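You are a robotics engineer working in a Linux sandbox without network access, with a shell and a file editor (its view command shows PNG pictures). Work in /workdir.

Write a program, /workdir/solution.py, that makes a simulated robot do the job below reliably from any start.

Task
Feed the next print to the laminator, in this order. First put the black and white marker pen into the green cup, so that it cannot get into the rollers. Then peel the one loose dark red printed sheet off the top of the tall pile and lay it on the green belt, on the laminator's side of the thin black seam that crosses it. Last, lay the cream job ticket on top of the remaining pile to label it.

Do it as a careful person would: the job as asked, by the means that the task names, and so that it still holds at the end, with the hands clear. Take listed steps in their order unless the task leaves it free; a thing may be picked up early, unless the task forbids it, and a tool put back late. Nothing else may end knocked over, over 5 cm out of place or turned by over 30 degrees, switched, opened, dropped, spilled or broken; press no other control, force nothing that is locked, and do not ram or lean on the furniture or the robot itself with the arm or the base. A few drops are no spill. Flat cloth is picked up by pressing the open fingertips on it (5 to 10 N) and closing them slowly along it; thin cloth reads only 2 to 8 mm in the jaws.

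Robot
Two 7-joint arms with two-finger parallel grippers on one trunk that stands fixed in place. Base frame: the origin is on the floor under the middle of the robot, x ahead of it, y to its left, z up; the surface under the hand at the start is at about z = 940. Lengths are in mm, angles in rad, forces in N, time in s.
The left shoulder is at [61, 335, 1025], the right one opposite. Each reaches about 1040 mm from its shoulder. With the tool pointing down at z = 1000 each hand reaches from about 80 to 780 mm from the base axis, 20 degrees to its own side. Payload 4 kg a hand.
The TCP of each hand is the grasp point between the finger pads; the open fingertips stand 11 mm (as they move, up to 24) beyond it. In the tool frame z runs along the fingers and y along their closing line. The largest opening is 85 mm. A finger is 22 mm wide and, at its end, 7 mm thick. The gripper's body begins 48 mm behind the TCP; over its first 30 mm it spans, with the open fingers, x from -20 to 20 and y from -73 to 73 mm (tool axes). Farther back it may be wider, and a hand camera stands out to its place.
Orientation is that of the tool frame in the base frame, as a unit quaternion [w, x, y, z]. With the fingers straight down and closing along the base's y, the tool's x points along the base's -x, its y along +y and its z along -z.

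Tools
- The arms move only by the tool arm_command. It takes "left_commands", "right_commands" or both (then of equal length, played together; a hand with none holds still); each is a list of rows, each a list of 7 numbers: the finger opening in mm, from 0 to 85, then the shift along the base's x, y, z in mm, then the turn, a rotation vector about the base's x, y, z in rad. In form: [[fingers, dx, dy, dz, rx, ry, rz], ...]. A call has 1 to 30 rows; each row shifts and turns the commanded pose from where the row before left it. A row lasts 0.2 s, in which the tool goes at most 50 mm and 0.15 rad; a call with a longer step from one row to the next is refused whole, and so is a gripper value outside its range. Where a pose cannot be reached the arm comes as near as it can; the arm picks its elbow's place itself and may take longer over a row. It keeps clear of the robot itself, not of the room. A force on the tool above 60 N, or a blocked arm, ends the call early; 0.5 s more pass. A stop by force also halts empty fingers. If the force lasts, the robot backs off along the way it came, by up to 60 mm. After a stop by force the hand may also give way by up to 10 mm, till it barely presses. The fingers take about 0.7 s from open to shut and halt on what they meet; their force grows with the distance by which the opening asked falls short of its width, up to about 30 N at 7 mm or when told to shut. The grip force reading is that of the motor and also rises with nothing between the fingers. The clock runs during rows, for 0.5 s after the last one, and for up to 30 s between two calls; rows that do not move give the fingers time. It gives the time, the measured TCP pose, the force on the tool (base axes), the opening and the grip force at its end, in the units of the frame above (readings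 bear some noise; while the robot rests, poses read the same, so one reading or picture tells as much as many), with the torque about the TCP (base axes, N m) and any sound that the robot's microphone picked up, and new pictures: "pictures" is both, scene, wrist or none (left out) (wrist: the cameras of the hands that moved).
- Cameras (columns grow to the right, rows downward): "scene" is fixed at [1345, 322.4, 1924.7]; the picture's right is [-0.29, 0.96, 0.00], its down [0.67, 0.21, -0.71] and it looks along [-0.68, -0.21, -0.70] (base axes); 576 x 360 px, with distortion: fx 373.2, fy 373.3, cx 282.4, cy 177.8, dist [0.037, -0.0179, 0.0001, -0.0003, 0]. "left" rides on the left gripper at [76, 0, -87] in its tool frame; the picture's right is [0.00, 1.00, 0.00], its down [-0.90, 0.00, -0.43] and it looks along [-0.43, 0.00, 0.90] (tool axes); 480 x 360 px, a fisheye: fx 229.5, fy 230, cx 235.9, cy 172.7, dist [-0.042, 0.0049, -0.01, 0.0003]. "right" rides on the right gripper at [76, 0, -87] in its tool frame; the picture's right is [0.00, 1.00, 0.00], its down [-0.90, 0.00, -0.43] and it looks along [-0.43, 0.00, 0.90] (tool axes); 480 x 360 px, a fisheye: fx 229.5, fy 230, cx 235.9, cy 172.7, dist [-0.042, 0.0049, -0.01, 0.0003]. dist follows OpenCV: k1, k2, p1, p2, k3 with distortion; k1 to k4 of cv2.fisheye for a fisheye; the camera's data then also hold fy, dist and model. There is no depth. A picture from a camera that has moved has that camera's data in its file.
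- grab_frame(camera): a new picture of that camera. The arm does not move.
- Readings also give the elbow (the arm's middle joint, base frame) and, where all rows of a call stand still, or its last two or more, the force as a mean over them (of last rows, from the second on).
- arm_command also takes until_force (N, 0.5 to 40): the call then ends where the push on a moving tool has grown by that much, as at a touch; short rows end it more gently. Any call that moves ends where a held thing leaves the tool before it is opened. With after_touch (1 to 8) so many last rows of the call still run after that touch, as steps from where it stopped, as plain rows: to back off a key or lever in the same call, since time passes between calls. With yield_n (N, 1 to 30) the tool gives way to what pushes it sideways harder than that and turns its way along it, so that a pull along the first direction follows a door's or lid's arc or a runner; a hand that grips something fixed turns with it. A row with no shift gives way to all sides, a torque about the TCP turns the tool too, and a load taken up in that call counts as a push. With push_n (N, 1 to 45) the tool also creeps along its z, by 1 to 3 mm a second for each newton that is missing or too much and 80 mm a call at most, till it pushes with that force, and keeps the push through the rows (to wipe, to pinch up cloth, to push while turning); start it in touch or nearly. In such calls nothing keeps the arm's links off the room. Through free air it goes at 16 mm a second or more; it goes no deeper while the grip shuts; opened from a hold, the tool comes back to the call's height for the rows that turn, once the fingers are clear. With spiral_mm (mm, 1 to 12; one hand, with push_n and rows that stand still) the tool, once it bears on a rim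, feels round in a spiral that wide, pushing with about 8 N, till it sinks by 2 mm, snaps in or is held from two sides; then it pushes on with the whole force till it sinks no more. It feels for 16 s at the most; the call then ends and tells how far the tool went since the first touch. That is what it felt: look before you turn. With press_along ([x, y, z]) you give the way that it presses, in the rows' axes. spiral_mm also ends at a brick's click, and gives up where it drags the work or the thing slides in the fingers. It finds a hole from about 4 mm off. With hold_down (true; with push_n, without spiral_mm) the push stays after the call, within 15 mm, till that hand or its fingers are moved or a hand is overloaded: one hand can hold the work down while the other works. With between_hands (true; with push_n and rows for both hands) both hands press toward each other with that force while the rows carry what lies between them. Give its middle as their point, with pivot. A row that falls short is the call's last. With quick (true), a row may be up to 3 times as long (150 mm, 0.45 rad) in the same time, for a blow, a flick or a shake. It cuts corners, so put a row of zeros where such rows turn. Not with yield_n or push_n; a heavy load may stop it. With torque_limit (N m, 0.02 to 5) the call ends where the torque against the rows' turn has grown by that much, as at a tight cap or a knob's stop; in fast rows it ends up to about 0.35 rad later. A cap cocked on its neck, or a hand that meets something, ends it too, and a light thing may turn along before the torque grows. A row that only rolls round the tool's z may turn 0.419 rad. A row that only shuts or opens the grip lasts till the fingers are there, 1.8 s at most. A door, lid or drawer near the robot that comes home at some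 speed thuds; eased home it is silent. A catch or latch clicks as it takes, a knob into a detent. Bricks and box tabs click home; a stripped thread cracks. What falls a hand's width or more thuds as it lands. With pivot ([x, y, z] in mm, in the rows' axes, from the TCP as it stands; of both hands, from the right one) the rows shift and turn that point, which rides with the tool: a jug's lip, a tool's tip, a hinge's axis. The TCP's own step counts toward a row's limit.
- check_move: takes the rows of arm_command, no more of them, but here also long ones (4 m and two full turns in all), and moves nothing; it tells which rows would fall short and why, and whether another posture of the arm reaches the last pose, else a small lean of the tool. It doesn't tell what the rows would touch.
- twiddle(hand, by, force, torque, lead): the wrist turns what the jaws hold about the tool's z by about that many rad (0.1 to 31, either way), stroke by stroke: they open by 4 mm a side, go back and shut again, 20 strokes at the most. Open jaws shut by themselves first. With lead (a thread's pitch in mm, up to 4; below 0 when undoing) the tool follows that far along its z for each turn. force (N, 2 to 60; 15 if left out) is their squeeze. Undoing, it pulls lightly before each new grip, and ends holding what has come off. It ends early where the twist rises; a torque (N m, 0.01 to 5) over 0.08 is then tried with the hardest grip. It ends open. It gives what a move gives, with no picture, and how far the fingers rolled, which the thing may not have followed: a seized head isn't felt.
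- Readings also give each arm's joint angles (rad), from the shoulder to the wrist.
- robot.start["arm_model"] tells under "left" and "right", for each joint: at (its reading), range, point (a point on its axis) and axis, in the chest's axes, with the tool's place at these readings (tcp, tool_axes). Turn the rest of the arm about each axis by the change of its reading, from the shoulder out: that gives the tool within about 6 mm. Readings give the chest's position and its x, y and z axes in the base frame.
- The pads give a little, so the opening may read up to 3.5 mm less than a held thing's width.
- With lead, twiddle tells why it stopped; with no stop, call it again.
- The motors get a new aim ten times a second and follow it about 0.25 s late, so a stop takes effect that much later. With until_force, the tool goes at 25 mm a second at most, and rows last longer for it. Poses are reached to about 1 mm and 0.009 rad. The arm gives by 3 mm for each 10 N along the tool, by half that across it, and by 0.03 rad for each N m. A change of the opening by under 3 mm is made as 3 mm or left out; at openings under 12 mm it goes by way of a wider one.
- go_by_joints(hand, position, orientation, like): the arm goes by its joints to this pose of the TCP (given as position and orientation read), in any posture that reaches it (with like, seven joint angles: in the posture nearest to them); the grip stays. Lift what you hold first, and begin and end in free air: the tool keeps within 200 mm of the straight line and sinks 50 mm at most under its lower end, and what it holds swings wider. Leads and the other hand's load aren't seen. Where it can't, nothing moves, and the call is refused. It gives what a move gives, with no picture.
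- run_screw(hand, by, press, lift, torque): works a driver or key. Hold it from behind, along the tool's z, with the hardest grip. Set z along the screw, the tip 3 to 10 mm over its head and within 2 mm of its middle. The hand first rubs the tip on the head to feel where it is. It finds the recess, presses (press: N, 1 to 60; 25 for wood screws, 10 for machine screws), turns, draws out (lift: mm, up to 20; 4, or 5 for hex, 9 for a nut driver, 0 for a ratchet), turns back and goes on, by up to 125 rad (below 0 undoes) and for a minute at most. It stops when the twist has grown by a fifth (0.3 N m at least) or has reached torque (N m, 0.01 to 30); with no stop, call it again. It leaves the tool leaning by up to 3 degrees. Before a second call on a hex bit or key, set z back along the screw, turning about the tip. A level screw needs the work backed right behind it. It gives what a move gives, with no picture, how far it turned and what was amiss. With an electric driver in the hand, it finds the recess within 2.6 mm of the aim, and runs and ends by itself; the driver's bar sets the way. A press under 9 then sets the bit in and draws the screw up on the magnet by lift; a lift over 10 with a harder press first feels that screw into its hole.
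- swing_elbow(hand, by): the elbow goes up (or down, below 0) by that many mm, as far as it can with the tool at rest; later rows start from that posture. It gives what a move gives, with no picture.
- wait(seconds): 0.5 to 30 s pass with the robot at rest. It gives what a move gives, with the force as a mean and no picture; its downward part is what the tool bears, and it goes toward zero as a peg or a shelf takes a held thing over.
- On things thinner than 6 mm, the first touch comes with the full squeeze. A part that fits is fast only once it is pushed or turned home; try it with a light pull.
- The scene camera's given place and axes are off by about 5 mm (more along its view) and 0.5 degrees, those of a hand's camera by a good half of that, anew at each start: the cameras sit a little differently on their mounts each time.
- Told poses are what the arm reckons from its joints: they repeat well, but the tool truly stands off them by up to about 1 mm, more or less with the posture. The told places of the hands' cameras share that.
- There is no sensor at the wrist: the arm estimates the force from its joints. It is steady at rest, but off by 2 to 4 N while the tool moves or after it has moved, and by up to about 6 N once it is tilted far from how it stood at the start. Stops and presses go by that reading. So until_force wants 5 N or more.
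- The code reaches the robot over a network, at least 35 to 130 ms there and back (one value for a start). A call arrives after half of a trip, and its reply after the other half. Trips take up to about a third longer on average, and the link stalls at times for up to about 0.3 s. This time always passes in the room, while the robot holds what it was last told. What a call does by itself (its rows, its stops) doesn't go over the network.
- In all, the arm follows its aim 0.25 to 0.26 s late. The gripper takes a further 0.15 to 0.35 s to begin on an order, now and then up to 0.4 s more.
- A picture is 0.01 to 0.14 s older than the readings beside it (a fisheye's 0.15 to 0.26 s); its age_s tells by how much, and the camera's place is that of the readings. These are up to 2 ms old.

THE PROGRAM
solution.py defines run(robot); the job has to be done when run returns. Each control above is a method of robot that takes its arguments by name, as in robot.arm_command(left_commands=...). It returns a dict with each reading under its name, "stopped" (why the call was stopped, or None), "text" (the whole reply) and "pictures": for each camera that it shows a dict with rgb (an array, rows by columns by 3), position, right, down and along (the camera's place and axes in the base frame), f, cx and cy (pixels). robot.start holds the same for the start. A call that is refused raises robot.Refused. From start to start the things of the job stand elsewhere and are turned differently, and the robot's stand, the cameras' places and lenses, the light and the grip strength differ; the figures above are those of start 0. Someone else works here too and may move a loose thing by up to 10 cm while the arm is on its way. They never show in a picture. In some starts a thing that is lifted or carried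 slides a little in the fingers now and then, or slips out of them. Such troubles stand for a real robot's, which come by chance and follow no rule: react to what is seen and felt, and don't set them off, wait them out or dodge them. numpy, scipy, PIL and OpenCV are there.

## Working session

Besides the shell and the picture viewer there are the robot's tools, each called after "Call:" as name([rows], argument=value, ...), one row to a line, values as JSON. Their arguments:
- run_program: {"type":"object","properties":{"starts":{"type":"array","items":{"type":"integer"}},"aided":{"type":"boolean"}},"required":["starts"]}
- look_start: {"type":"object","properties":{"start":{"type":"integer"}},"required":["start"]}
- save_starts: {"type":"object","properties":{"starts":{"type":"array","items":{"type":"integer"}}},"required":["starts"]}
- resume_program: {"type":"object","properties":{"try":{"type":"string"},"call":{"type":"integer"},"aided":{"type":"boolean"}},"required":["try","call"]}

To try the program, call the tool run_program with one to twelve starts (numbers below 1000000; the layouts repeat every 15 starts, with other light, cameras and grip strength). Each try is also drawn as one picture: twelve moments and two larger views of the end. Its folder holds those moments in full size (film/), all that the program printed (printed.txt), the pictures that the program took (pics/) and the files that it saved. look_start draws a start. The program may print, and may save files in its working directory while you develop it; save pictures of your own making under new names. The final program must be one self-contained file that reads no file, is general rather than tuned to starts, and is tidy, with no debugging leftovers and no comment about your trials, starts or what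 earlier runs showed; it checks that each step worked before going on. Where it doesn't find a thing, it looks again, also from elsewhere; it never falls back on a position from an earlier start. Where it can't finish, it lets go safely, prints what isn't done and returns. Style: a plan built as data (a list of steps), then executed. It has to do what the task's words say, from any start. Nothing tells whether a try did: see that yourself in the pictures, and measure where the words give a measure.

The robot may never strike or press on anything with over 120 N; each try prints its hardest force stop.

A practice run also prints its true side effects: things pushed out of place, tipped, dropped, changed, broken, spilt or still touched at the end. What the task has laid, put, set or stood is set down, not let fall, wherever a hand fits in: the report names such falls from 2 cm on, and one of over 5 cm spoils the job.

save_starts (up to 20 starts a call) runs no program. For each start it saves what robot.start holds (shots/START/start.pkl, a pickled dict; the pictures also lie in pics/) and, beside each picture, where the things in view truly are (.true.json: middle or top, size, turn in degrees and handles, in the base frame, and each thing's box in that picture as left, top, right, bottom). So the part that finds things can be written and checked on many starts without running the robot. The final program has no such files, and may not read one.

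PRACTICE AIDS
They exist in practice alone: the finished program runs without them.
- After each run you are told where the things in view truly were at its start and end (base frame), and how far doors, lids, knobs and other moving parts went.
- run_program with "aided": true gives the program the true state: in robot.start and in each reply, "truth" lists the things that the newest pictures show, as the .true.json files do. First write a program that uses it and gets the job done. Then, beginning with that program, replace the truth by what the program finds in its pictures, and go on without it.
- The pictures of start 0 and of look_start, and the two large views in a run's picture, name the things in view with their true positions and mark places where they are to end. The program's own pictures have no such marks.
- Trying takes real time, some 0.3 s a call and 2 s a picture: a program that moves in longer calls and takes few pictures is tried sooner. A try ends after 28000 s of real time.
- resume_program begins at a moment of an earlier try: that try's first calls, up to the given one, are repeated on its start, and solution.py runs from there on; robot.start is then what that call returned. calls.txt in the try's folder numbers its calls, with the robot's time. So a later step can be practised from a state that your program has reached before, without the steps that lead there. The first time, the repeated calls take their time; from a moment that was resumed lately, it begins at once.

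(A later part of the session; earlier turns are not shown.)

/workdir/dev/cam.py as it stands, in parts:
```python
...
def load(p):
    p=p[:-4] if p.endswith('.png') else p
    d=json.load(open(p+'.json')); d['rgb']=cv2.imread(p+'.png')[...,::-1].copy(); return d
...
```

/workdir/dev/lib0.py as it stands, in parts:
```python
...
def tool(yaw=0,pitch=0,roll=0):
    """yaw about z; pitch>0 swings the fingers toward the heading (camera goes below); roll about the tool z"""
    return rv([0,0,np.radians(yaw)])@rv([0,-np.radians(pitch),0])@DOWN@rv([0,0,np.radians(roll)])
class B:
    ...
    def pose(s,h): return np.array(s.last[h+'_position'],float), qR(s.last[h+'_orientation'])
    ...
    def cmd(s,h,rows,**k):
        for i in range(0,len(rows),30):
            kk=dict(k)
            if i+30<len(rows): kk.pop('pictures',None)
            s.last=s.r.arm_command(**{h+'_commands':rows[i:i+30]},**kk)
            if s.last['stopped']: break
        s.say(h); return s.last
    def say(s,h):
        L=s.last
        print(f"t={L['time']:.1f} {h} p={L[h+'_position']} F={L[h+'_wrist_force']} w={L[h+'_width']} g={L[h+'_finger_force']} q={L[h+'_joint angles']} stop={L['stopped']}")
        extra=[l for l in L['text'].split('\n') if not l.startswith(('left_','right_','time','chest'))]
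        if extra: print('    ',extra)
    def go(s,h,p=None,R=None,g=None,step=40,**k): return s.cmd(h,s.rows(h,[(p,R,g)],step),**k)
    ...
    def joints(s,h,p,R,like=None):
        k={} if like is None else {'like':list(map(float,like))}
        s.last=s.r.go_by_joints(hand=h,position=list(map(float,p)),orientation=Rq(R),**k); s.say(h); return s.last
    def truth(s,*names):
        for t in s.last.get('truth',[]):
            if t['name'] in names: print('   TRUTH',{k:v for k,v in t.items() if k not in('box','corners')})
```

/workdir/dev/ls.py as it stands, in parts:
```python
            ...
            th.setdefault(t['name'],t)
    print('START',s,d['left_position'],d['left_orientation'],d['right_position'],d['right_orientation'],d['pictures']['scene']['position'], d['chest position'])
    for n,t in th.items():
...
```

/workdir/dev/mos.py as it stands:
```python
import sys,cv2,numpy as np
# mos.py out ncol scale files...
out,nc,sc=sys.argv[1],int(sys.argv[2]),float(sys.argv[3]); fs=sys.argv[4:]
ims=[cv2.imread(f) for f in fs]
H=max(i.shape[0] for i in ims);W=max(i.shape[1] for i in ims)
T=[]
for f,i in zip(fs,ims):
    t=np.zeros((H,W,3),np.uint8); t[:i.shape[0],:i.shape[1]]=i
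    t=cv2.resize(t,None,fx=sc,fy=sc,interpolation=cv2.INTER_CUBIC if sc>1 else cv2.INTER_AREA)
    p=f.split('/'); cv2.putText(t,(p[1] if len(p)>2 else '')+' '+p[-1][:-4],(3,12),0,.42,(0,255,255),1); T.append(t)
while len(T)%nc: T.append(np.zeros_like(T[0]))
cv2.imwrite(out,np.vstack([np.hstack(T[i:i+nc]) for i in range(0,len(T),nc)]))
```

View /workdir/dev/a.png

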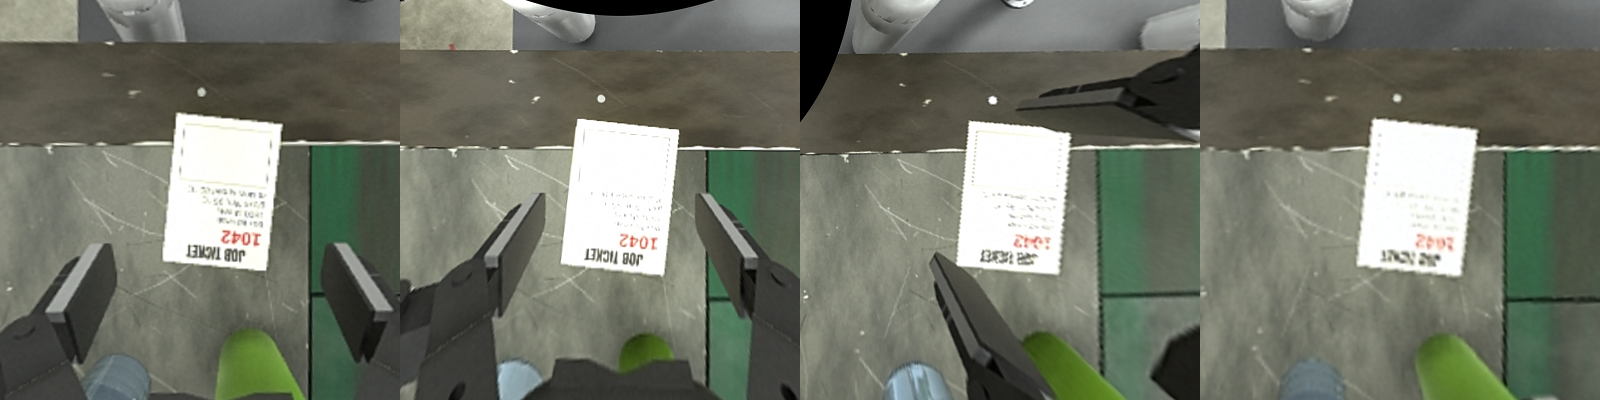

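```bash
cd /workdir; python3 - <<'E'
import re
s=open('dev/lib0.py').read()
s=s.replace("if not l.startswith(('left_','right_','time','chest'))]","if not l.startswith(('left_','right_','time','chest')) and 'joints allow' not in l]")
s+='''    def still(s,h,n=2,**k): return s.cmd(h,[[s.grip[h],0,0,0,0,0,0]]*n,**k)
    def pinch(s,h,push=8,n=12,to=0,**k):
        g0=s.grip[h]; rows=[[g0,0,0,0,0,0,0]]*4+[[float(g),0,0,0,0,0,0] for g in np.linspace(g0,to,n+1)[1:]]+[[to,0,0,0,0,0,0]]*4
        s.grip[h]=to
        return s.cmd(h,rows,push_n=push,**k)
'''
open('dev/lib0.py','w').write(s)
E
cat > dev/e2.py <<'E'
def run(robot):
    b=B(robot)
    h='right'
    b.go(h,[300,-230,1000],tool(-6),50)
    b.go(h,[300,-230,975])
    b.go(h,[300,-230,940],until_force=5,step=5,pictures='both')
    b.pinch(h,pictures='both'); b.truth('job ticket')
    b.go(h,[300,-230,1050],pictures='both'); b.truth('job ticket')
    b.go(h,[300,-230,975])
    b.go(h,[300,-230,940],until_force=5,step=5,pictures='both')
    b.go(h,g=50); b.still(h,3,pictures='both'); b.truth('job ticket')
    b.go(h,[300,-230,1050],pictures='both'); b.truth('job ticket')
    h='left'
    b.go(h,[500,193,1150])
    b.go(h,[400,193,1220])
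    b.go(h,[350,448,1220],g=60)
    b.go(h,[350,448,1195])
    b.go(h,[350,448,1160],until_force=5,step=5,pictures='both')
    b.pinch(h,pictures='both'); b.truth('printed sheet')
    b.go(h,[350,448,1260],pictures='both'); b.truth('printed sheet')
    b.go(h,[400,448,1400],tool(0,45),pictures='both'); b.truth('printed sheet')
E
cat dev/lib0.py dev/e2.py > solution.py
```

```text
(no output)
```

Call:
run_program(starts=[0], aided=true)

```text
start 0: the program ran to its end; ended at 47 s after 18 calls; force stops 0; side effects: printed sheet is still touched; picture: runs/003_start0/film.png
truly, at the start (base frame, mm): marker pen middle [593.0, -3.0, 949.0], turned 15.0 degrees; green plastic cup middle [465.0, -203.0, 1015.0], turned 24.0 degrees; printed sheet middle [576.0, 448.0, 1161.0], its own corners [[321.0, 640.0, 1161.0], [311.0, 270.0, 1160.0], [831.0, 256.0, 1160.0], [841.0, 626.0, 1161.0]], 100% lying open; feed belt top [710.0, 59.0, 940.0], turned -90.0 degrees; job ticket middle [300.0, -230.0, 940.0], its own corners [[232.0, -170.0, 940.0], [221.0, -274.0, 940.0], [368.0, -290.0, 940.0], [379.0, -186.0, 940.0]], 100% lying open; top print stack top [576.0, 448.0, 1160.0], turned -90.0 degrees; bottle cap middle [495.0, -335.0, 1168.0], turned -90.0 degrees; water bottle middle [495.0, -335.0, 1056.0], turned -90.0 degrees; stack of printed sheets middle [606.0, 444.0, 1113.0], turned -90.0 degrees; stack of printed sheets middle [609.0, 443.0, 1081.0], turned -90.0 degrees; stack of printed sheets middle [578.0, 448.0, 1144.0], turned -91.0 degrees; waste paper pad middle [582.0, 382.0, 953.0], turned -90.0 degrees; stack of printed sheets middle [608.0, 444.0, 1049.0], turned -90.0 degrees; waste paper pad middle [572.0, 406.0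, 966.0], turned -91.0 degrees; stack of printed sheets middle [606.0, 443.0, 1017.0], turned -90.0 degrees; stack of printed sheets middle [604.0, 444.0, 986.0], turned -90.0 degrees
truly, at the end (base frame, mm): marker pen middle [593.0, -3.0, 949.0], turned 15.0 degrees; green plastic cup middle [465.0, -203.0, 1015.0], turned 24.0 degrees; printed sheet middle [563.0, 506.0, 1398.0], its own corners [[420.0, 558.0, 1263.0], [447.0, 317.0, 1312.0], [713.0, 372.0, 1256.0], [619.0, 729.0, 1272.0]], 48% lying open; feed belt top [710.0, 59.0, 940.0], turned -90.0 degrees; job ticket middle [297.0, -241.0, 952.0], its own corners [[233.0, -193.0, 942.0], [232.0, -289.0, 942.0], [364.0, -289.0, 945.0], [359.0, -192.0, 941.0]], 78% lying open; top print stack top [576.0, 448.0, 1160.0], turned -90.0 degrees; water bottle middle [495.0, -335.0, 1056.0], turned -90.0 degrees; bottle cap middle [495.0, -335.0, 1168.0], turned -90.0 degrees; stack of printed sheets middle [578.0, 448.0, 1144.0], turned -91.0 degrees; stack of printed sheets middle [606.0, 444.0, 1113.0], turned -90.0 degrees; stack of printed sheets middle [609.0, 443.0, 1081.0], turned -90.0 degrees; flattened black plastic bag middle [522.0, -550.0, 943.0], its own corners [[407.0, -467.0, 940.0], [437.0, -660.0, 948.0], [638.0, -633.0, 940.0], [608.0, -440.0, 948.0]], 97% lying open; stack of printed sheets middle [608.0, 444.0, 1049.0], turned -90.0 degrees; stack of printed sheets middle [606.0, 443.0, 1017.0], turned -90.0 degrees
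truly, parts that move: emergency stop slides from 0 (shut) to 7 (open) mm: 0 at the start, 0 to 0 on the way, 0 at the end; red stop button slides from 0 (shut) to 5 (open) mm: -0 at the start, -0 to -0 on the way, -0 at the end; green start button slides from 0 (shut) to 5 (open) mm: -0 at the start, -0 to -0 on the way, -0 at the end
 [[234.0, -192.0, 942.0], [232.0, -289.0, 941.0], [364.0, -289.0, 946.0], [360.0, -191.0, 942.0]], 'lies_open': 0.79}
t=22.0 right p=[300.0, -230.2, 1049.7] F=[1.1, 2.4, -0.7] w=50.4 g=0.1 q=[1.778, -0.344, 1.038, 1.97, 0.304, 1.36, 2.206] stop=None
   TRUTH {'name': 'job ticket', 'centre': [297.0, -241.0, 952.0], 'top_z': 971.0, 'own_corners': [[233.0, -193.0, 942.0], [232.0, -289.0, 942.0], [364.0, -289.0, 945.0], [359.0, -192.0, 941.0]], 'lies_open': 0.78}
t=24.0 left p=[499.9, 193.4, 1149.8] F=[0.8, -1.2, 1.4] w=85.1 g=0.0 q=[0.016, 0.403, -0.49, 1.065, 0.187, 1.714, 2.695] stop=None
t=25.4 left p=[400.1, 192.7, 1220.5] F=[1.7, -0.8, -0.2] w=85.1 g=0.1 q=[-0.01, 0.187, -0.524, 1.115, 0.098, 1.861, 2.663] stop=None
t=28.5 left p=[349.6, 448.8, 1220.1] F=[2.0, -1.9, 0.0] w=60.5 g=0.0 q=[-1.517, 0.375, -1.723, 1.251, 0.391, 1.918, 3.063] stop=None
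t=30.1 left p=[350.0, 447.7, 1195.6] F=[1.0, -1.0, 1.2] w=60.5 g=0.1 q=[-1.529, 0.428, -1.794, 1.344, 0.436, 1.866, 2.99] stop=None
t=31.7 left p=[350.1, 447.2, 1180.1] F=[1.3, -1.5, 2.0] w=60.5 g=0.1 q=[-1.546, 0.44, -1.806, 1.401, 0.442, 1.822, 2.974] stop=stopped in row 5 (left hand): the force on the tool changed by as much as was asked; the commanded pose now lies on the row's line, as far along as the tool got
     ["stopped in row 5 (left hand): the force on the tool changed by as much as was asked; the commanded pose now lies on the row's line, as far along as the tool got"]
t=43.5 left p=[350.5, 447.4, 1185.3] F=[0.7, 0.5, 9.7] w=5.6 g=5.4 q=[-1.539, 0.442, -1.812, 1.384, 0.445, 1.836, 2.972] stop=None
   TRUTH {'name': 'printed sheet', 'centre': [563.0, 446.0, 1172.0], 'top_z': 1212.0, 'own_corners': [[308.0, 613.0, 1163.0], [296.0, 305.0, 1170.0], [811.0, 251.0, 1160.0], [826.0, 620.0, 1161.0]], 'lies_open': 0.96}
t=44.5 left p=[349.2, 448.1, 1256.9] F=[0.7, -0.2, -1.0] w=5.3 g=3.0 q=[-1.4, 0.375, -1.682, 1.093, 0.422, 2.051, 3.054] stop=None
   TRUTH {'name': 'printed sheet', 'centre': [560.0, 456.0, 1199.0], 'top_z': 1264.0, 'own_corners': [[303.0, 591.0, 1160.0], [300.0, 326.0, 1160.0], [809.0, 271.0, 1160.0], [811.0, 641.0, 1161.0]], 'lies_open': 0.91}
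t=47.2 left p=[401.0, 447.9, 1400.0] F=[-1.0, -3.0, -0.2] w=2.5 g=30.1 q=[-1.923, 0.51, -2.47, 1.138, 0.648, 1.602, 2.943] stop=None
   TRUTH {'name': 'printed sheet', 'centre': [562.0, 508.0, 1397.0], 'top_z': 1500.0, 'own_corners': [[419.0, 557.0, 1263.0], [446.0, 317.0, 1314.0], [710.0, 376.0, 1253.0], [617.0, 734.0, 1274.0]], 'lies_open': 0.48}
```

```bash
cd /workdir; head -20 runs/003_start0/printed.txt | cut -c1-260; ls runs/003_start0/pics/*.png | tr '\n' ' ' | sed 's#runs/003_start0/pics/##g'; python3 dev/mos.py dev/a.png 4 0.85 $(ls runs/003_start0/pics/*.png | grep -v -e 000_ )
```

```text
t=1.6 right p=[299.4, -230.3, 999.5] F=[0.8, 1.1, 1.9] w=50.4 g=0.0 q=[1.855, -0.312, 1.18, 2.103, 0.316, 1.18, 2.218] stop=None
t=2.4 right p=[300.1, -230.2, 975.5] F=[1.9, 2.2, 0.2] w=50.4 g=0.0 q=[1.916, -0.286, 1.288, 2.159, 0.311, 1.082, 2.248] stop=None
t=4.0 right p=[300.4, -229.5, 961.9] F=[1.2, 3.9, 1.6] w=50.4 g=0.1 q=[1.97, -0.267, 1.37, 2.19, 0.309, 1.025, 2.264] stop=stopped in row 5 (right hand): the force on the tool changed by as much as was asked; the commanded pose now lies on the row's line, as f
     ["stopped in row 5 (right hand): the force on the tool changed by as much as was asked; the commanded pose now lies on the row's line, as far along as the tool got"]
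t=14.6 right p=[301.4, -228.9, 965.9] F=[-0.2, 2.5, 7.8] w=2.8 g=4.8 q=[1.953, -0.272, 1.344, 2.182, 0.311, 1.038, 2.26] stop=None
   TRUTH {'name': 'job ticket', 'centre': [301.0, -228.0, 948.0], 'top_z': 968.0, 'own_corners': [[245.0, -175.0, 941.0], [233.0, -267.0, 942.0], [362.0, -277.0, 940.0], [364.0, -185.0, 942.0]], 'lies_open': 0.68}
t=15.8 right p=[298.7, -230.9, 1046.8] F=[0.3, 1.9, 0.1] w=2.5 g=3.8 q=[1.775, -0.354, 1.03, 1.984, 0.311, 1.349, 2.196] stop=None
   TRUTH {'name': 'job ticket', 'centre': [299.0, -229.0, 1023.0], 'top_z': 1048.0, 'own_corners': [[241.0, -182.0, 1008.0], [230.0, -262.0, 1007.0], [361.0, -272.0, 1003.0], [363.0, -192.0, 1008.0]], 'lies_open': 0.6}
t=16.8 right p=[299.5, -230.6, 976.4] F=[1.0, 2.9, 1.5] w=2.5 g=3.4 q=[1.916, -0.279, 1.293, 2.155, 0.305, 1.087, 2.258] stop=None
t=18.2 right p=[301.0, -229.2, 966.2] F=[1.3, 1.8, 1.7] w=2.5 g=3.9 q=[1.958, -0.264, 1.356, 2.176, 0.302, 1.042, 2.272] stop=stopped in row 4 (right hand): the force on the tool changed by as much as was asked; the commanded pose now lies on the row's line, a
     ["stopped in row 4 (right hand): the force on the tool changed by as much as was asked; the commanded pose now lies on the row's line, as far along as the tool got"]
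t=19.6 right p=[300.5, -229.6, 965.4] F=[1.4, 1.8, 2.3] w=50.4 g=0.1 q=[1.957, -0.265, 1.353, 2.18, 0.302, 1.04, 2.271] stop=None
t=20.8 right p=[300.6, -229.6, 965.5] F=[1.4, 2.0, 2.3] w=50.4 g=0.2 q=[1.957, -0.265, 1.353, 2.18, 0.302, 1.04, 2.271] stop=None
   TRUTH {'name': 'job ticket', 'centre': [297.0, -241.0, 951.0], 'top_z': 970.0, 'own_corners': [[234.0, -192.0, 942.0], [232.0, -289.0, 941.0], [364.0, -289.0, 946.0], [360.0, -191.0, 942.0]], 'lies_open': 0.79}
t=22.0 right p=[300.0, -230.2, 1049.7] F=[1.1, 2.4, -0.7] w=50.4 g=0.1 q=[1.778, -0.344, 1.038, 1.97, 0.304, 1.36, 2.206] stop=None
   TRUTH {'name': 'job ticket', 'centre': [297.0, -241.0, 952.0], 'top_z': 971.0, 'own_corners': [[233.0, -193.0, 942.0], [232.0, -289.0, 942.0], [364.0, -289.0, 945.0], [359.0, -192.0, 941.0]], 'lies_open': 0.78}
t=24.0 left p=[499.9, 193.4, 1149.8] F=[0.8, -1.2, 1.4] w=85.1 g=0.0 q=[0.016, 0.403, -0.49, 1.065, 0.187, 1.714, 2.695] stop=None
t=25.4 left p=[400.1, 192.7, 1220.5] F=[1.7, -0.8, -0.2] w=85.1 g=0.1 q=[-0.01, 0.187, -0.524, 1.115, 0.098, 1.861, 2.663] stop=None
t=28.5 left p=[349.6, 448.8, 1220.1] F=[2.0, -1.9, 0.0] w=60.5 g=0.0 q=[-1.517, 0.375, -1.723, 1.251, 0.391, 1.918, 3.063] stop=None
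t=30.1 left p=[350.0, 447.7, 1195.6] F=[1.0, -1.0, 1.2] w=60.5 g=0.1 q=[-1.529, 0.428, -1.794, 1.344, 0.436, 1.866, 2.99] stop=None
000_left.png 000_right.png 000_scene.png 003_right.png 003_scene.png 004_right.png 004_scene.png 005_right.png 005_scene.png 007_right.png 007_scene.png 009_right.png 009_scene.png 010_right.png 010_scene.png 016_left.png 016_scene.png 017_left.png 017_scene.png 018_left.png 018_scene.png 019_left.png 019_scene.png 
```

View /workdir/dev/a.png

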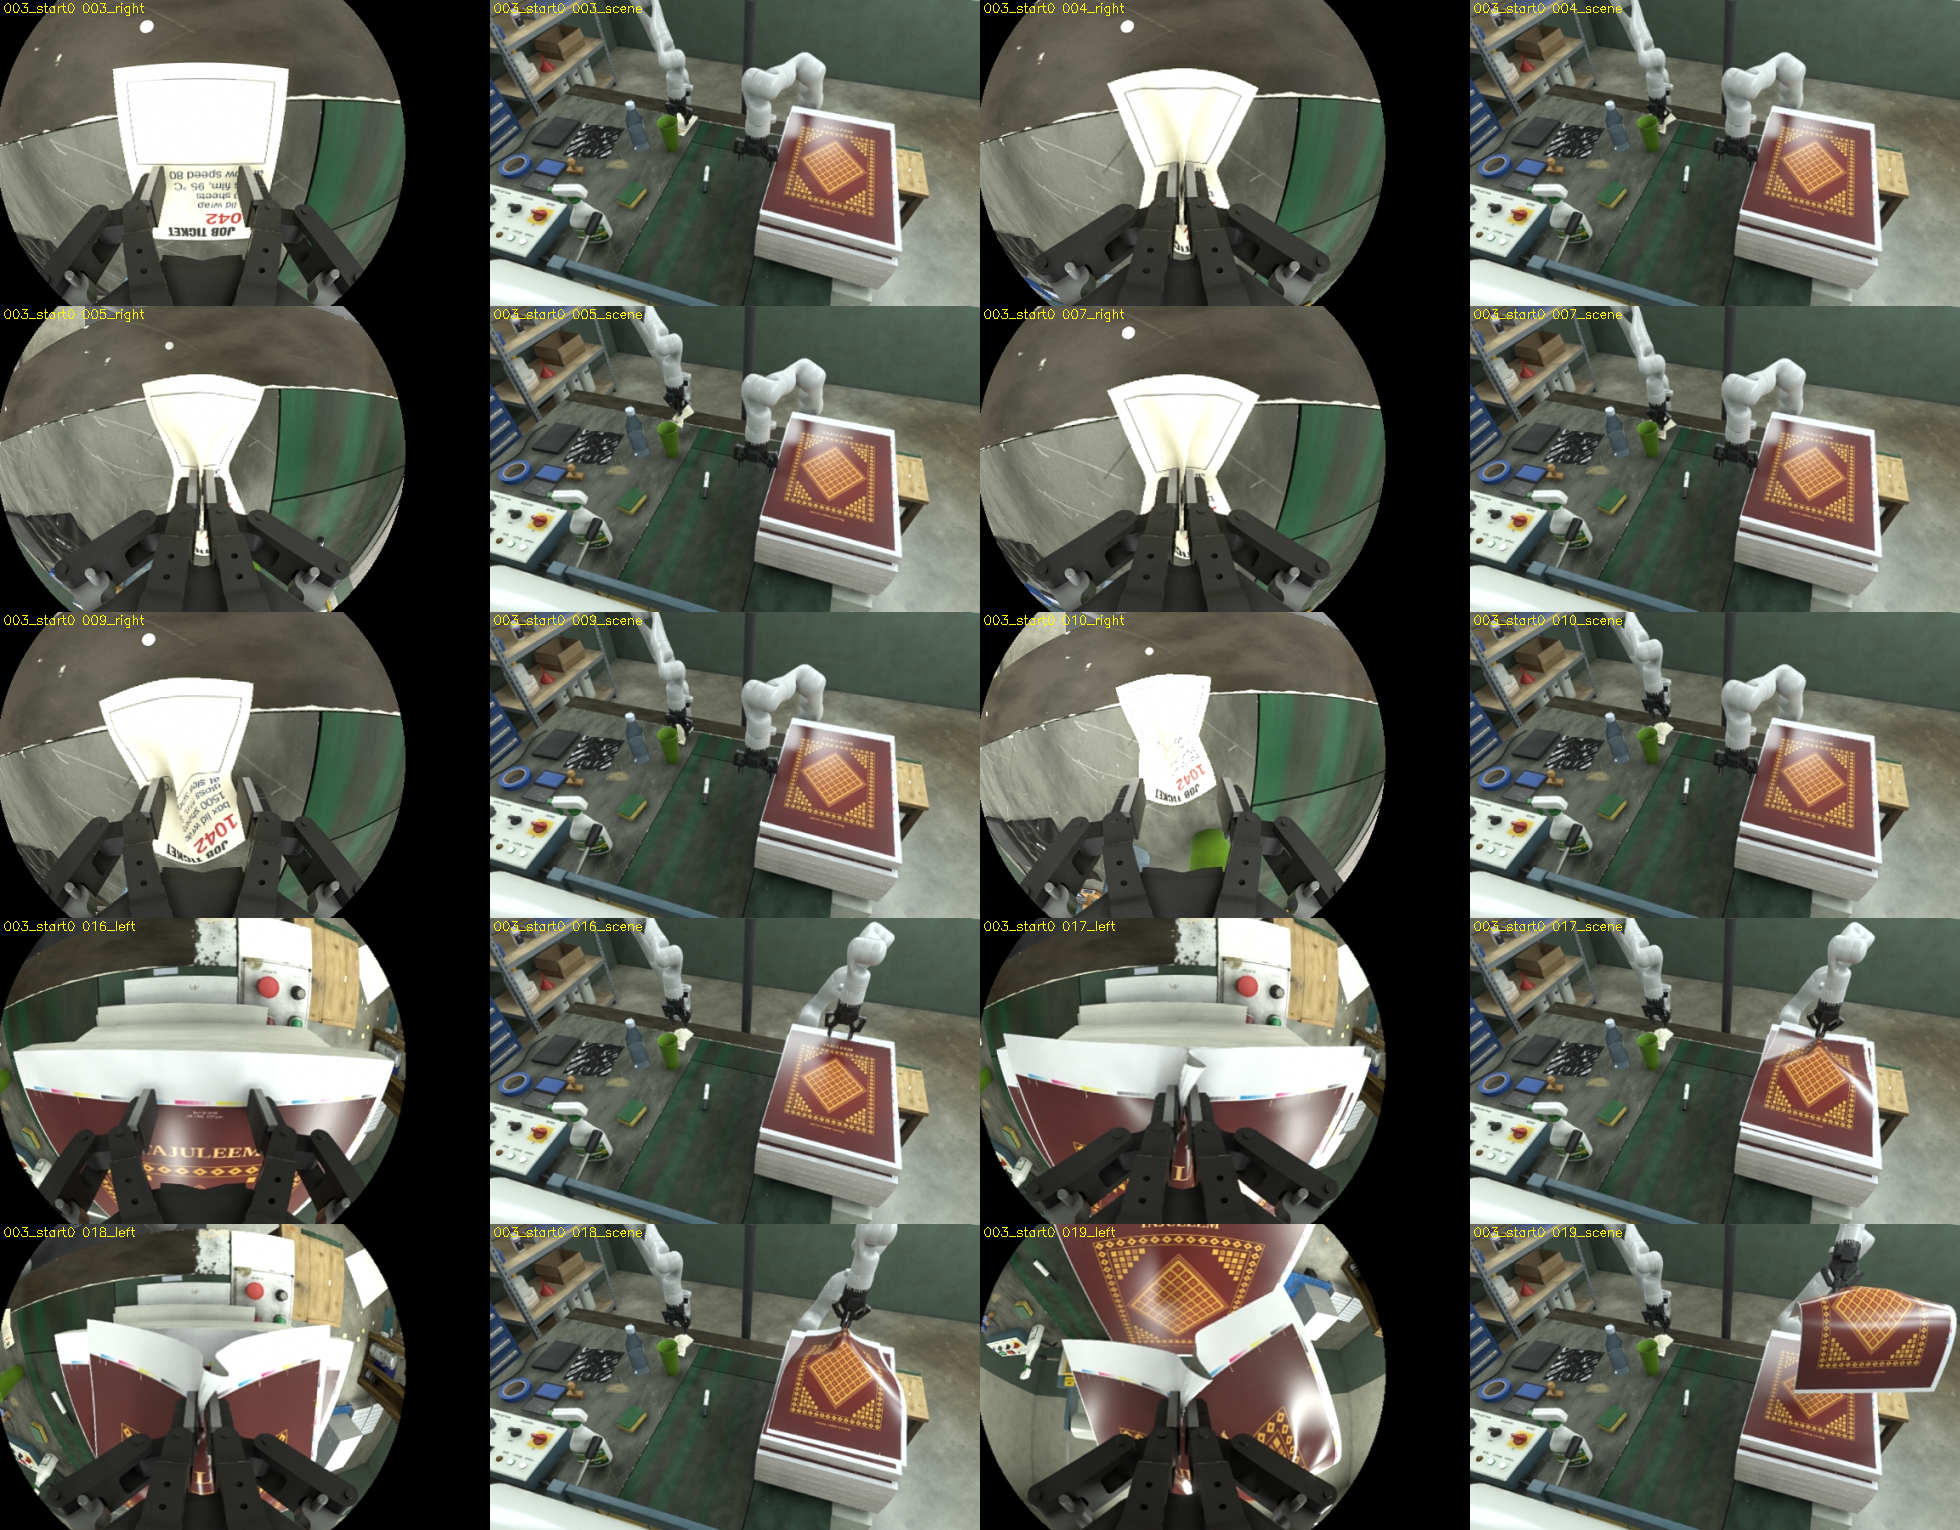

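```bash
cd /workdir; cat > dev/kin0.py <<'E'
class Kin:
    def __init__(s,model,chest):
        s.at=np.array(model['at']); s.lim=np.array(model['range']); s.pt=np.array(model['point'])+chest
        s.ax=np.array(model['axis']); s.ax/=np.linalg.norm(s.ax,axis=1,keepdims=True)
        s.tcp=np.array(model['tcp'])+chest; s.R=Rot.from_matrix(np.array(model['tool_axes']).T).as_matrix()
        s.K=np.array([np.cross(np.eye(3),a) for a in s.ax]); s.K2=s.K@s.K
    def fk(s,q):
        q=np.atleast_2d(q); n=len(q); R=np.tile(np.eye(3),(n,1,1)); t=np.zeros((n,3)); P=[];A=[]
        for j in range(7):
            d=(q[:,j]-s.at[j])[:,None,None]
            p=R@s.pt[j]+t; P.append(p); A.append(R@s.ax[j])
            R=R@(np.eye(3)+np.sin(d)*s.K[j]+(1-np.cos(d))*s.K2[j]); t=p-R@s.pt[j]
        return R@s.tcp+t,R@s.R,np.stack(P,1),np.stack(A,1)
    def ik(s,p,R,q,it=40,margin=.03):
        q=np.atleast_2d(q).copy(); lo,hi=s.lim[:,0]+margin,s.lim[:,1]-margin
        for i in range(it):
            t,Q,P,A=s.fk(q)
            e=np.c_[(p-t)/300,Rot.from_matrix(R@Q.transpose(0,2,1)).as_rotvec()]
            err=np.linalg.norm(e,axis=1)
            if err.max()<1e-3: break
            J=np.concatenate([np.cross(A,t[:,None]-P)/300,A],2)
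            for k in range(2):
                dq=(J@np.linalg.solve(J.transpose(0,2,1)@J+2e-3*np.eye(6),e[...,None]))[...,0]
                J=J*~(((q<=lo)&(dq<0))|((q>=hi)&(dq>0)))[...,None]
            dq*=np.minimum(1,.5/(np.abs(dq).max(1,keepdims=True)+1e-9)); q=np.clip(q+dq,lo,hi)
        return q,err<3e-3
    def sols(s,p,R,n=150):
        q0=np.random.default_rng(0).uniform(s.lim[:,0],s.lim[:,1],(n,7)); q,ok=s.ik(np.array(p,float),R,q0,60); return q[ok]
E
cat > dev/t1.py <<'E'
exec(open('dev/lib0.py').read()); exec(open('dev/kin0.py').read())
d=pickle.load(open('shots/0/start.pkl','rb'))
KK={h:Kin(d['arm_model'][h],np.array(d['chest position'])) for h in('left','right')}
def rep(h,p,R,name=''):
    k=KK[h]; q=k.sols(p,R)
    if not len(q): print(name,h,p,'none'); return
    P=k.fk(q)[2]; m=np.minimum(q-k.lim[:,0],k.lim[:,1]-q).min(1)
    sc=np.minimum(m,.4)*400+P[:,3,2]
    i=np.argmax(sc)
    print(name,h,p,len(q),'best',np.round(q[i],2).tolist(),'m %.2f'%m[i],'elbow',P[i,3],'wrist',P[i,5])
if __name__=='__main__':
    print(KK['right'].fk([1.97, -0.267, 1.37, 2.19, 0.309, 1.025, 2.264])[0], KK['left'].fk([-1.923, 0.51, -2.47, 1.138, 0.648, 1.602, 2.943])[0])
    for roll in(90,-90):
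        for el in (0,15,30): rep('right',[576,235,1161],tool(90,90-el,roll),f'sheet roll{roll} el{el}')
        for el in (30,45,60): rep('right',[710,-110,990],tool(90,90-el,roll),f'end roll{roll} el{el}')
        for el in (0,15,30):
          for yaw,y in ((0,-150),(45,-100),(-45,-150),(-60,-550),(60,-550)):
            for h in ('left','right'): rep(h,[140,y,940],tool(yaw,90-el,roll),f'ticket roll{roll} el{el} yaw{yaw}')
E
python3 dev/t1.py | grep -v none | cut -c1-200; python3 -c "
import cv2; a=cv2.imread('/workdir/runs/003_start0/film.png'); print(a.shape); cv2.imwrite('/workdir/dev/a.png',a[a.shape[0]*55//100:])"
```

```text
[[ 300.8 -229.9  961.9]] [[ 400.9  448.  1400.4]]
sheet roll90 el0 right [576, 235, 1161] 130 best [0.47, 0.8, 0.01, 1.29, -1.82, 1.18, -2.58] m 0.48 elbow [ 332.9 -198.7 1316.8] wrist [ 575.9  -74.5 1160.8]
sheet roll90 el15 right [576, 235, 1161] 103 best [0.58, 0.73, 0.2, 1.15, 1.58, -1.14, 0.22] m 0.90 elbow [ 300.1 -180.7 1336.3] wrist [ 576.   -63.9 1241.2]
sheet roll90 el30 right [576, 235, 1161] 91 best [0.63, 0.74, 0.25, 0.91, 1.95, -1.17, -0.17] m 0.87 elbow [ 292.9 -168.4 1335.6] wrist [ 575.9  -33.  1315.9]
end roll90 el30 right [710, -110, 990] 111 best [0.03, 1.01, 0.28, 0.91, 1.88, -1.58, 0.38] m 0.47 elbow [ 417.4 -324.4 1246.5] wrist [ 710.  -378.  1144.9]
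end roll90 el45 right [710, -110, 990] 96 best [0.05, 0.95, 0.15, 0.82, 2.23, -1.48, 0.18] m 0.57 elbow [ 401.8 -317.  1269.7] wrist [ 710.  -328.8 1208.9]
end roll90 el60 right [710, -110, 990] 90 best [0.1, 0.94, 0.0, 0.68, 2.62, -1.48, -0.06] m 0.44 elbow [ 398.1 -301.4 1273.4] wrist [ 710.  -264.6 1258.1]
ticket roll90 el0 yaw0 left [140, -150, 940] 92 best [2.18, 1.12, 0.28, 1.52, 1.03, 1.61, 2.14] m 0.43 elbow [-151.7   15.2 1206.8] wrist [-169.5 -150.1  940. ]
ticket roll90 el0 yaw0 right [140, -150, 940] 71 best [2.45, 1.01, -0.04, 2.34, -2.46, -1.43, 1.41] m 0.19 elbow [-211.   -97.  1247.1] wrist [-169.5 -150.2  940. ]
ticket roll90 el0 yaw-45 left [140, -150, 940] 73 best [2.07, 1.01, 0.02, 2.33, 1.86, 1.61, 1.38] m 0.21 elbow [-106.8   15.1 1248.4] wrist [-78.9  68.8 939.9]
ticket roll90 el0 yaw-45 right [140, -150, 940] 67 best [2.2, 1.05, 0.43, 1.93, 0.35, 1.62, -1.16] m 0.42 elbow [-150.8  -29.  1229.9] wrist [-78.7  69.  940. ]
ticket roll90 el0 yaw-60 left [140, -550, 940] 112 best [1.71, 1.23, 0.04, 1.14, -0.83, -0.96, -1.06] m 0.97 elbow [  11.   -63.7 1164.9] wrist [ -14.6 -281.9  940. ]
ticket roll90 el0 yaw60 right [140, -550, 940] 93 best [-1.98, 1.12, -0.41, 1.65, 2.85, -1.85, 1.11] m 0.20 elbow [ -94.5 -675.4 1208.6] wrist [ -14.6 -818.1  940.1]
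ticket roll90 el15 yaw0 left [140, -150, 940] 95 best [2.12, 0.94, 0.2, 1.57, -2.16, -1.49, -0.93] m 0.55 elbow [-112.4   34.9 1270.2] wrist [-159.  -149.9 1020.1]
ticket roll90 el15 yaw0 right [140, -150, 940] 60 best [2.35, 0.75, -0.14, 2.4, -2.43, -1.37, 1.49] m 0.13 elbow [-137.  -121.  1332.3] wrist [-159.  -150.2 1020.1]
ticket roll90 el15 yaw45 left [140, -100, 940] 58 best [-1.23, -1.21, -2.67, 0.95, -2.69, -2.01, -0.73] m 0.03 elbow [ -90.   -35.6 1170. ] wrist [ -71.5 -311.3 1020.1]
ticket roll90 el15 yaw-45 left [140, -150, 940] 94 best [1.84, 0.77, -0.24, 2.35, 1.89, 1.45, 1.67] m 0.19 elbow [ -12.7   48.2 1328.6] wrist [ -71.5   61.3 1020.1]
ticket roll90 el15 yaw-45 right [140, -150, 940] 83 best [1.89, 0.81, -0.01, 1.98, 0.45, 1.63, -1.42] m 0.41 elbow [ -29.3  -38.7 1315.1] wrist [ -71.3   61.5 1020.1]
ticket roll90 el15 yaw-60 left [140, -550, 940] 120 best [1.61, 1.12, -0.15, 1.12, -1.06, -0.76, -0.68] m 1.08 elbow [  49.6  -47.6 1210.1] wrist [  -9.4 -291.  1020.1]
ticket roll90 el15 yaw60 right [140, -550, 940] 102 best [-1.96, 0.94, -0.39, 1.72, -0.26, 1.72, -2.02] m 0.33 elbow [ -74.9 -639.  1276.3] wrist [  -9.6 -808.9 1020. ]
ticket roll90 el30 yaw0 left [140, -150, 940] 103 best [1.98, 0.79, 0.06, 1.59, 0.92, 1.4, 2.3] m 0.64 elbow [ -53.3   54.3 1321.7] wrist [-128.  -150.1 1094.8]
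ticket roll90 el30 yaw0 right [140, -150, 940] 97 best [2.24, 0.48, -0.18, 2.44, 0.72, 1.27, -1.47] m 0.09 elbow [ -54.3 -175.8 1399.2] wrist [-128.1 -149.8 1094.7]
ticket roll90 el30 yaw45 left [140, -100, 940] 76 best [1.98, 1.05, 0.55, 1.09, 0.27, 1.84, 2.41] m 0.20 elbow [ -80.2   -8.4 1231.9] wrist [ -49.5 -289.6 1094.8]
ticket roll90 el30 yaw-45 left [140, -150, 940] 106 best [2.03, 0.51, 0.13, 2.29, 1.79, 0.87, 1.94] m 0.24 elbow [ -27.1  142.2 1391. ] wrist [ -49.6   39.5 1094.7]
ticket roll90 el30 yaw-45 right [140, -150, 940] 94 best [1.88, 0.6, 0.03, 2.05, 0.42, 1.48, -1.32] m 0.48 elbow [  -7.3 -102.2 1372.1] wrist [ -49.4   39.7 1094.7]
ticket roll90 el30 yaw-60 left [140, -550, 940] 107 best [1.81, 1.07, 0.39, 0.97, -2.33, -0.38, 0.2] m 0.72 elbow [ -21.5  -32.1 1222.9] wrist [   6.  -317.8 1094.7]
ticket roll90 el30 yaw60 right [140, -550, 940] 104 best [1.03, -0.77, 2.58, 1.83, -0.14, 1.55, -2.11] m 0.48 elbow [ -74.6 -588.4 1328.8] wrist [   5.8 -782.1 1094.6]
sheet roll-90 el0 right [576, 235, 1161] 121 best [0.54, 0.8, 0.15, 1.29, -1.89, 1.25, 0.54] m 0.79 elbow [ 323.2 -178.9 1316.1] wrist [ 575.9  -74.5 1160.9]
sheet roll-90 el15 right [576, 235, 1161] 94 best [0.48, 0.73, 0.02, 1.15, -1.45, 1.06, 0.22] m 0.98 elbow [ 311.4 -203.7 1337.5] wrist [ 576.  -64. 1241.]
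sheet roll-90 el30 right [576, 235, 1161] 90 best [0.56, 0.73, 0.09, 0.91, -1.08, 1.12, -0.2] m 0.87 elbow [ 301.9 -185.4 1337.1] wrist [ 576.1  -33.1 1315.6]
end roll-90 el30 right [710, -110, 990] 90 best [-0.1, 1.01, -0.07, 0.9, -1.0, 1.44, 0.32] m 0.60 elbow [ 413.5 -371.9 1248.9] wrist [ 710.  -378.1 1144.6]
end roll-90 el45 right [710, -110, 990] 81 best [0.02, 0.95, 0.05, 0.82, -0.83, 1.45, 0.15] m 0.60 elbow [ 401.7 -329.4 1270.1] wrist [ 710.  -328.9 1208.8]
end roll-90 el60 right [710, -110, 990] 83 best [0.1, 0.94, 0.01, 0.68, -0.54, 1.48, -0.06] m 0.56 elbow [ 398.1 -300.5 1273.4] wrist [ 710.  -264.9 1258. ]
ticket roll-90 el0 yaw0 left [140, -150, 940] 78 best [2.16, 1.12, 0.25, 1.52, -2.09, -1.63, 2.12] m 0.41 elbow [-145.8   12.2 1208.3] wrist [-169.5 -149.9  940. ]
ticket roll-90 el0 yaw0 right [140, -150, 940] 77 best [2.23, 1.06, -0.32, 2.33, -2.42, -1.59, -1.92] m 0.20 elbow [-158.9  -37.3 1233.3] wrist [-169.5 -150.2  940.1]
ticket roll-90 el0 yaw-45 left [140, -150, 940] 72 best [2.04, 1.01, -0.02, 2.33, -1.27, -1.65, 1.39] m 0.21 elbow [ -95.6    9.3 1248.3] wrist [-78.8  68.9 940.1]
ticket roll-90 el0 yaw-45 right [140, -150, 940] 80 best [2.24, 1.07, 0.48, 1.93, 0.33, 1.61, 2.03] m 0.44 elbow [-163.7  -34.7 1224.5] wrist [-78.7  69.  940.1]
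ticket roll-90 el0 yaw-60 left [140, -550, 940] 96 best [1.73, 1.23, 0.09, 1.14, 2.29, 0.94, -1.08] m 0.77 elbow [   0.5  -62.4 1164.4] wrist [ -14.9 -282.   940. ]
ticket roll-90 el0 yaw60 right [140, -550, 940] 89 best [1.07, -1.14, 2.65, 1.68, -0.22, 1.83, 1.06] m 0.21 elbow [-108.6 -672.5 1202.4] wrist [ -14.9 -818.   939.9]
ticket roll-90 el15 yaw0 left [140, -150, 940] 85 best [2.05, 0.94, 0.09, 1.56, -2.11, -1.55, 2.17] m 0.49 elbow [ -91.8   25.4 1272.2] wrist [-159.  -149.9 1020.1]
ticket roll-90 el15 yaw0 right [140, -150, 940] 76 best [-0.94, -0.76, 2.92, 2.41, 0.8, 1.4, 1.45] m 0.12 elbow [-126.2 -107.1 1329.8] wrist [-159.  -149.8 1020.1]
ticket roll-90 el15 yaw45 left [140, -100, 940] 60 best [-1.23, -1.21, -2.67, 0.94, -2.69, -2.01, 2.42] m 0.03 elbow [ -90.   -35.6 1169.9] wrist [ -71.5 -311.3 1020.1]
ticket roll-90 el15 yaw-45 left [140, -150, 940] 83 best [2.05, 0.74, 0.04, 2.35, -1.25, -1.27, 1.6] m 0.18 elbow [ -67.    74.8 1334.2] wrist [ -71.3   61.4 1020.1]
ticket roll-90 el15 yaw-45 right [140, -150, 940] 94 best [1.99, 0.81, 0.15, 1.98, 0.41, 1.58, 1.82] m 0.46 elbow [ -60.7  -49.3 1314.2] wrist [ -71.3   61.5 1020.2]
ticket roll-90 el15 yaw-60 left [140, -550, 940] 118 best [1.7, 1.11, 0.05, 1.12, 1.99, 0.66, -0.76] m 1.06 elbow [  14.9  -43.8 1212.6] wrist [  -9.6 -291.2 1020.1]
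ticket roll-90 el15 yaw60 right [140, -550, 940] 100 best [1.08, -0.95, 2.67, 1.74, -0.19, 1.71, 1.09] m 0.33 elbow [ -83.6 -638.  1273.4] wrist [  -9.6 -808.8 1020. ]
ticket roll-90 el30 yaw0 left [140, -150, 940] 89 best [1.97, 0.79, 0.05, 1.59, 0.93, 1.4, -0.84] m 0.64 elbow [ -52.    53.8 1321.7] wrist [-128.  -150.1 1094.8]
ticket roll-90 el30 yaw0 right [140, -150, 940] 118 best [2.46, 0.46, 0.11, 2.45, 0.68, 1.19, 1.78] m 0.08 elbow [ -83.3 -206.8 1400.7] wrist [-128.  -149.8 1094.8]
ticket roll-90 el30 yaw45 left [140, -100, 940] 81 best [-1.29, -1.02, -2.82, 1.07, -2.73, -1.86, 2.32] m 0.18 elbow [ -56.2  -11.6 1241.6] wrist [ -49.6 -289.5 1094.7]
ticket roll-90 el30 yaw-45 left [140, -150, 940] 108 best [1.78, 0.53, -0.2, 2.29, 1.79, 1.04, -1.16] m 0.25 elbow [  21.7  123.3 1389.2] wrist [ -49.6   39.4 1094.7]
ticket roll-90 el30 yaw-45 right [140, -150, 940] 97 best [1.75, 0.61, -0.15, 2.05, 0.46, 1.52, 1.73] m 0.48 elbow [  22.8  -93.1 1370.5] wrist [ -49.4   39.6 1094.8]
ticket roll-90 el30 yaw-60 left [140, -550, 940] 102 best [1.67, 1.06, 0.05, 0.96, 1.24, 0.52, 0.01] m 0.92 elbow [  28.4  -35.4 1230.9] wrist [   5.9 -318.  1094.8]
ticket roll-90 el30 yaw60 right [140, -550, 940] 101 best [-1.71, 0.7, -0.03, 1.81, -0.34, 1.63, 1.32] m 0.41 elbow [  16.2 -595.9 1347.8] wrist [   5.8 -782.1 1094.7]
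(1000, 1280, 3)
```

View /workdir/dev/a.png

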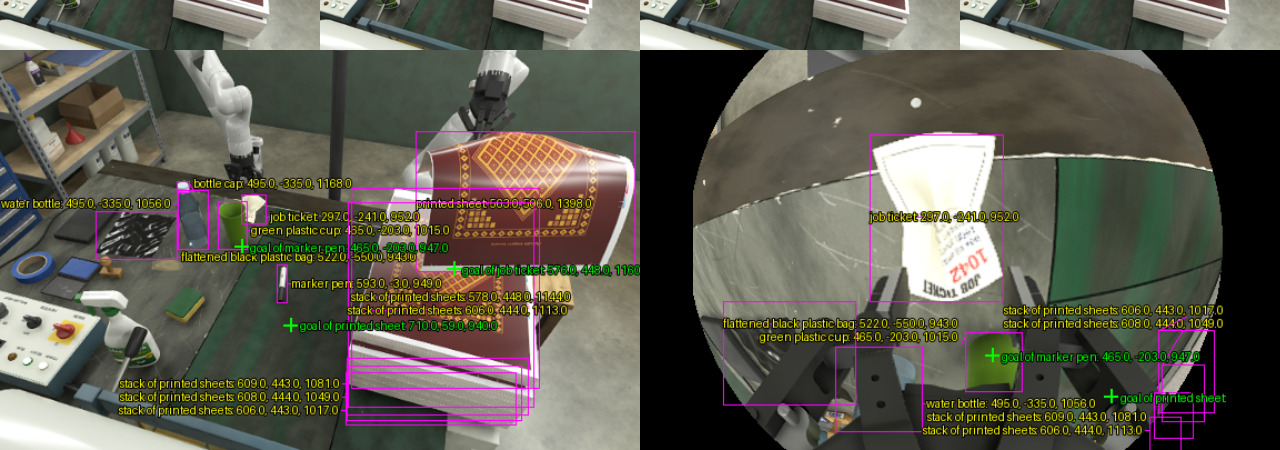

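```bash
cd /workdir; cat > dev/e3.py <<'E'
def run(robot):
    b=B(robot)
    h='left'
    b.go(h,[480,170,1150]); b.go(h,[380,193,1240]); b.go(h,[300,450,1300],tool(20,20))
    h='right'
    b.go(h,[300,-200,1200],g=0)
    b.joints(h,[480,0,1260],tool(50,45,-90),like=[0.5,0.4,0.1,1.3,-.8,1.4,0])
    b.go(h,[576,330,1200],tool(90,50,-90))
    b.go(h,[576,330,1150],until_force=5,step=5,pictures='both')
    b.cmd(h,[[0,0,0,0,0,0,0]]*3+[[0,0,-5,0,0,0,0]]*9,push_n=5,press_along=[0,0,-1],pictures='both'); b.truth('printed sheet')
    p,R=b.pose(h)
    b.go(h,p+[0,0,30])
    b.go(h,[576,170,1190])
    b.go(h,[576,180,1160],tool(90,85,-90),g=40); b.still(h,pictures='both'); b.truth('printed sheet')
    b.go(h,[576,230,1160],step=20,pictures='both')
    b.go(h,g=0,pictures='both'); b.truth('printed sheet')
    b.go(h,[576,235,1200],tool(90,65,-90),step=15,pictures='both'); b.truth('printed sheet')
    b.go(h,[640,100,1190],tool(90,75,-90),step=20,pictures='both'); b.truth('printed sheet')
    b.go(h,[690,0,1120],tool(90,80,-90),step=20,pictures='both'); b.truth('printed sheet')
    b.go(h,[710,-50,1080],tool(90,60,-90),step=15,pictures='both'); b.truth('printed sheet')
    b.go(h,[710,-100,1010],tool(90,50,-90),step=15,pictures='both'); b.truth('printed sheet')
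    b.go(h,[710,-105,985],tool(90,55,-90),step=15,pictures='both'); b.truth('printed sheet')
    b.go(h,g=25); b.go(h,[710,-140,1005],step=10);b.go(h,[710,-140,1100],pictures='both'); b.truth('printed sheet')
E
cat dev/lib0.py dev/e3.py > solution.py
```

```text
(no output)
```

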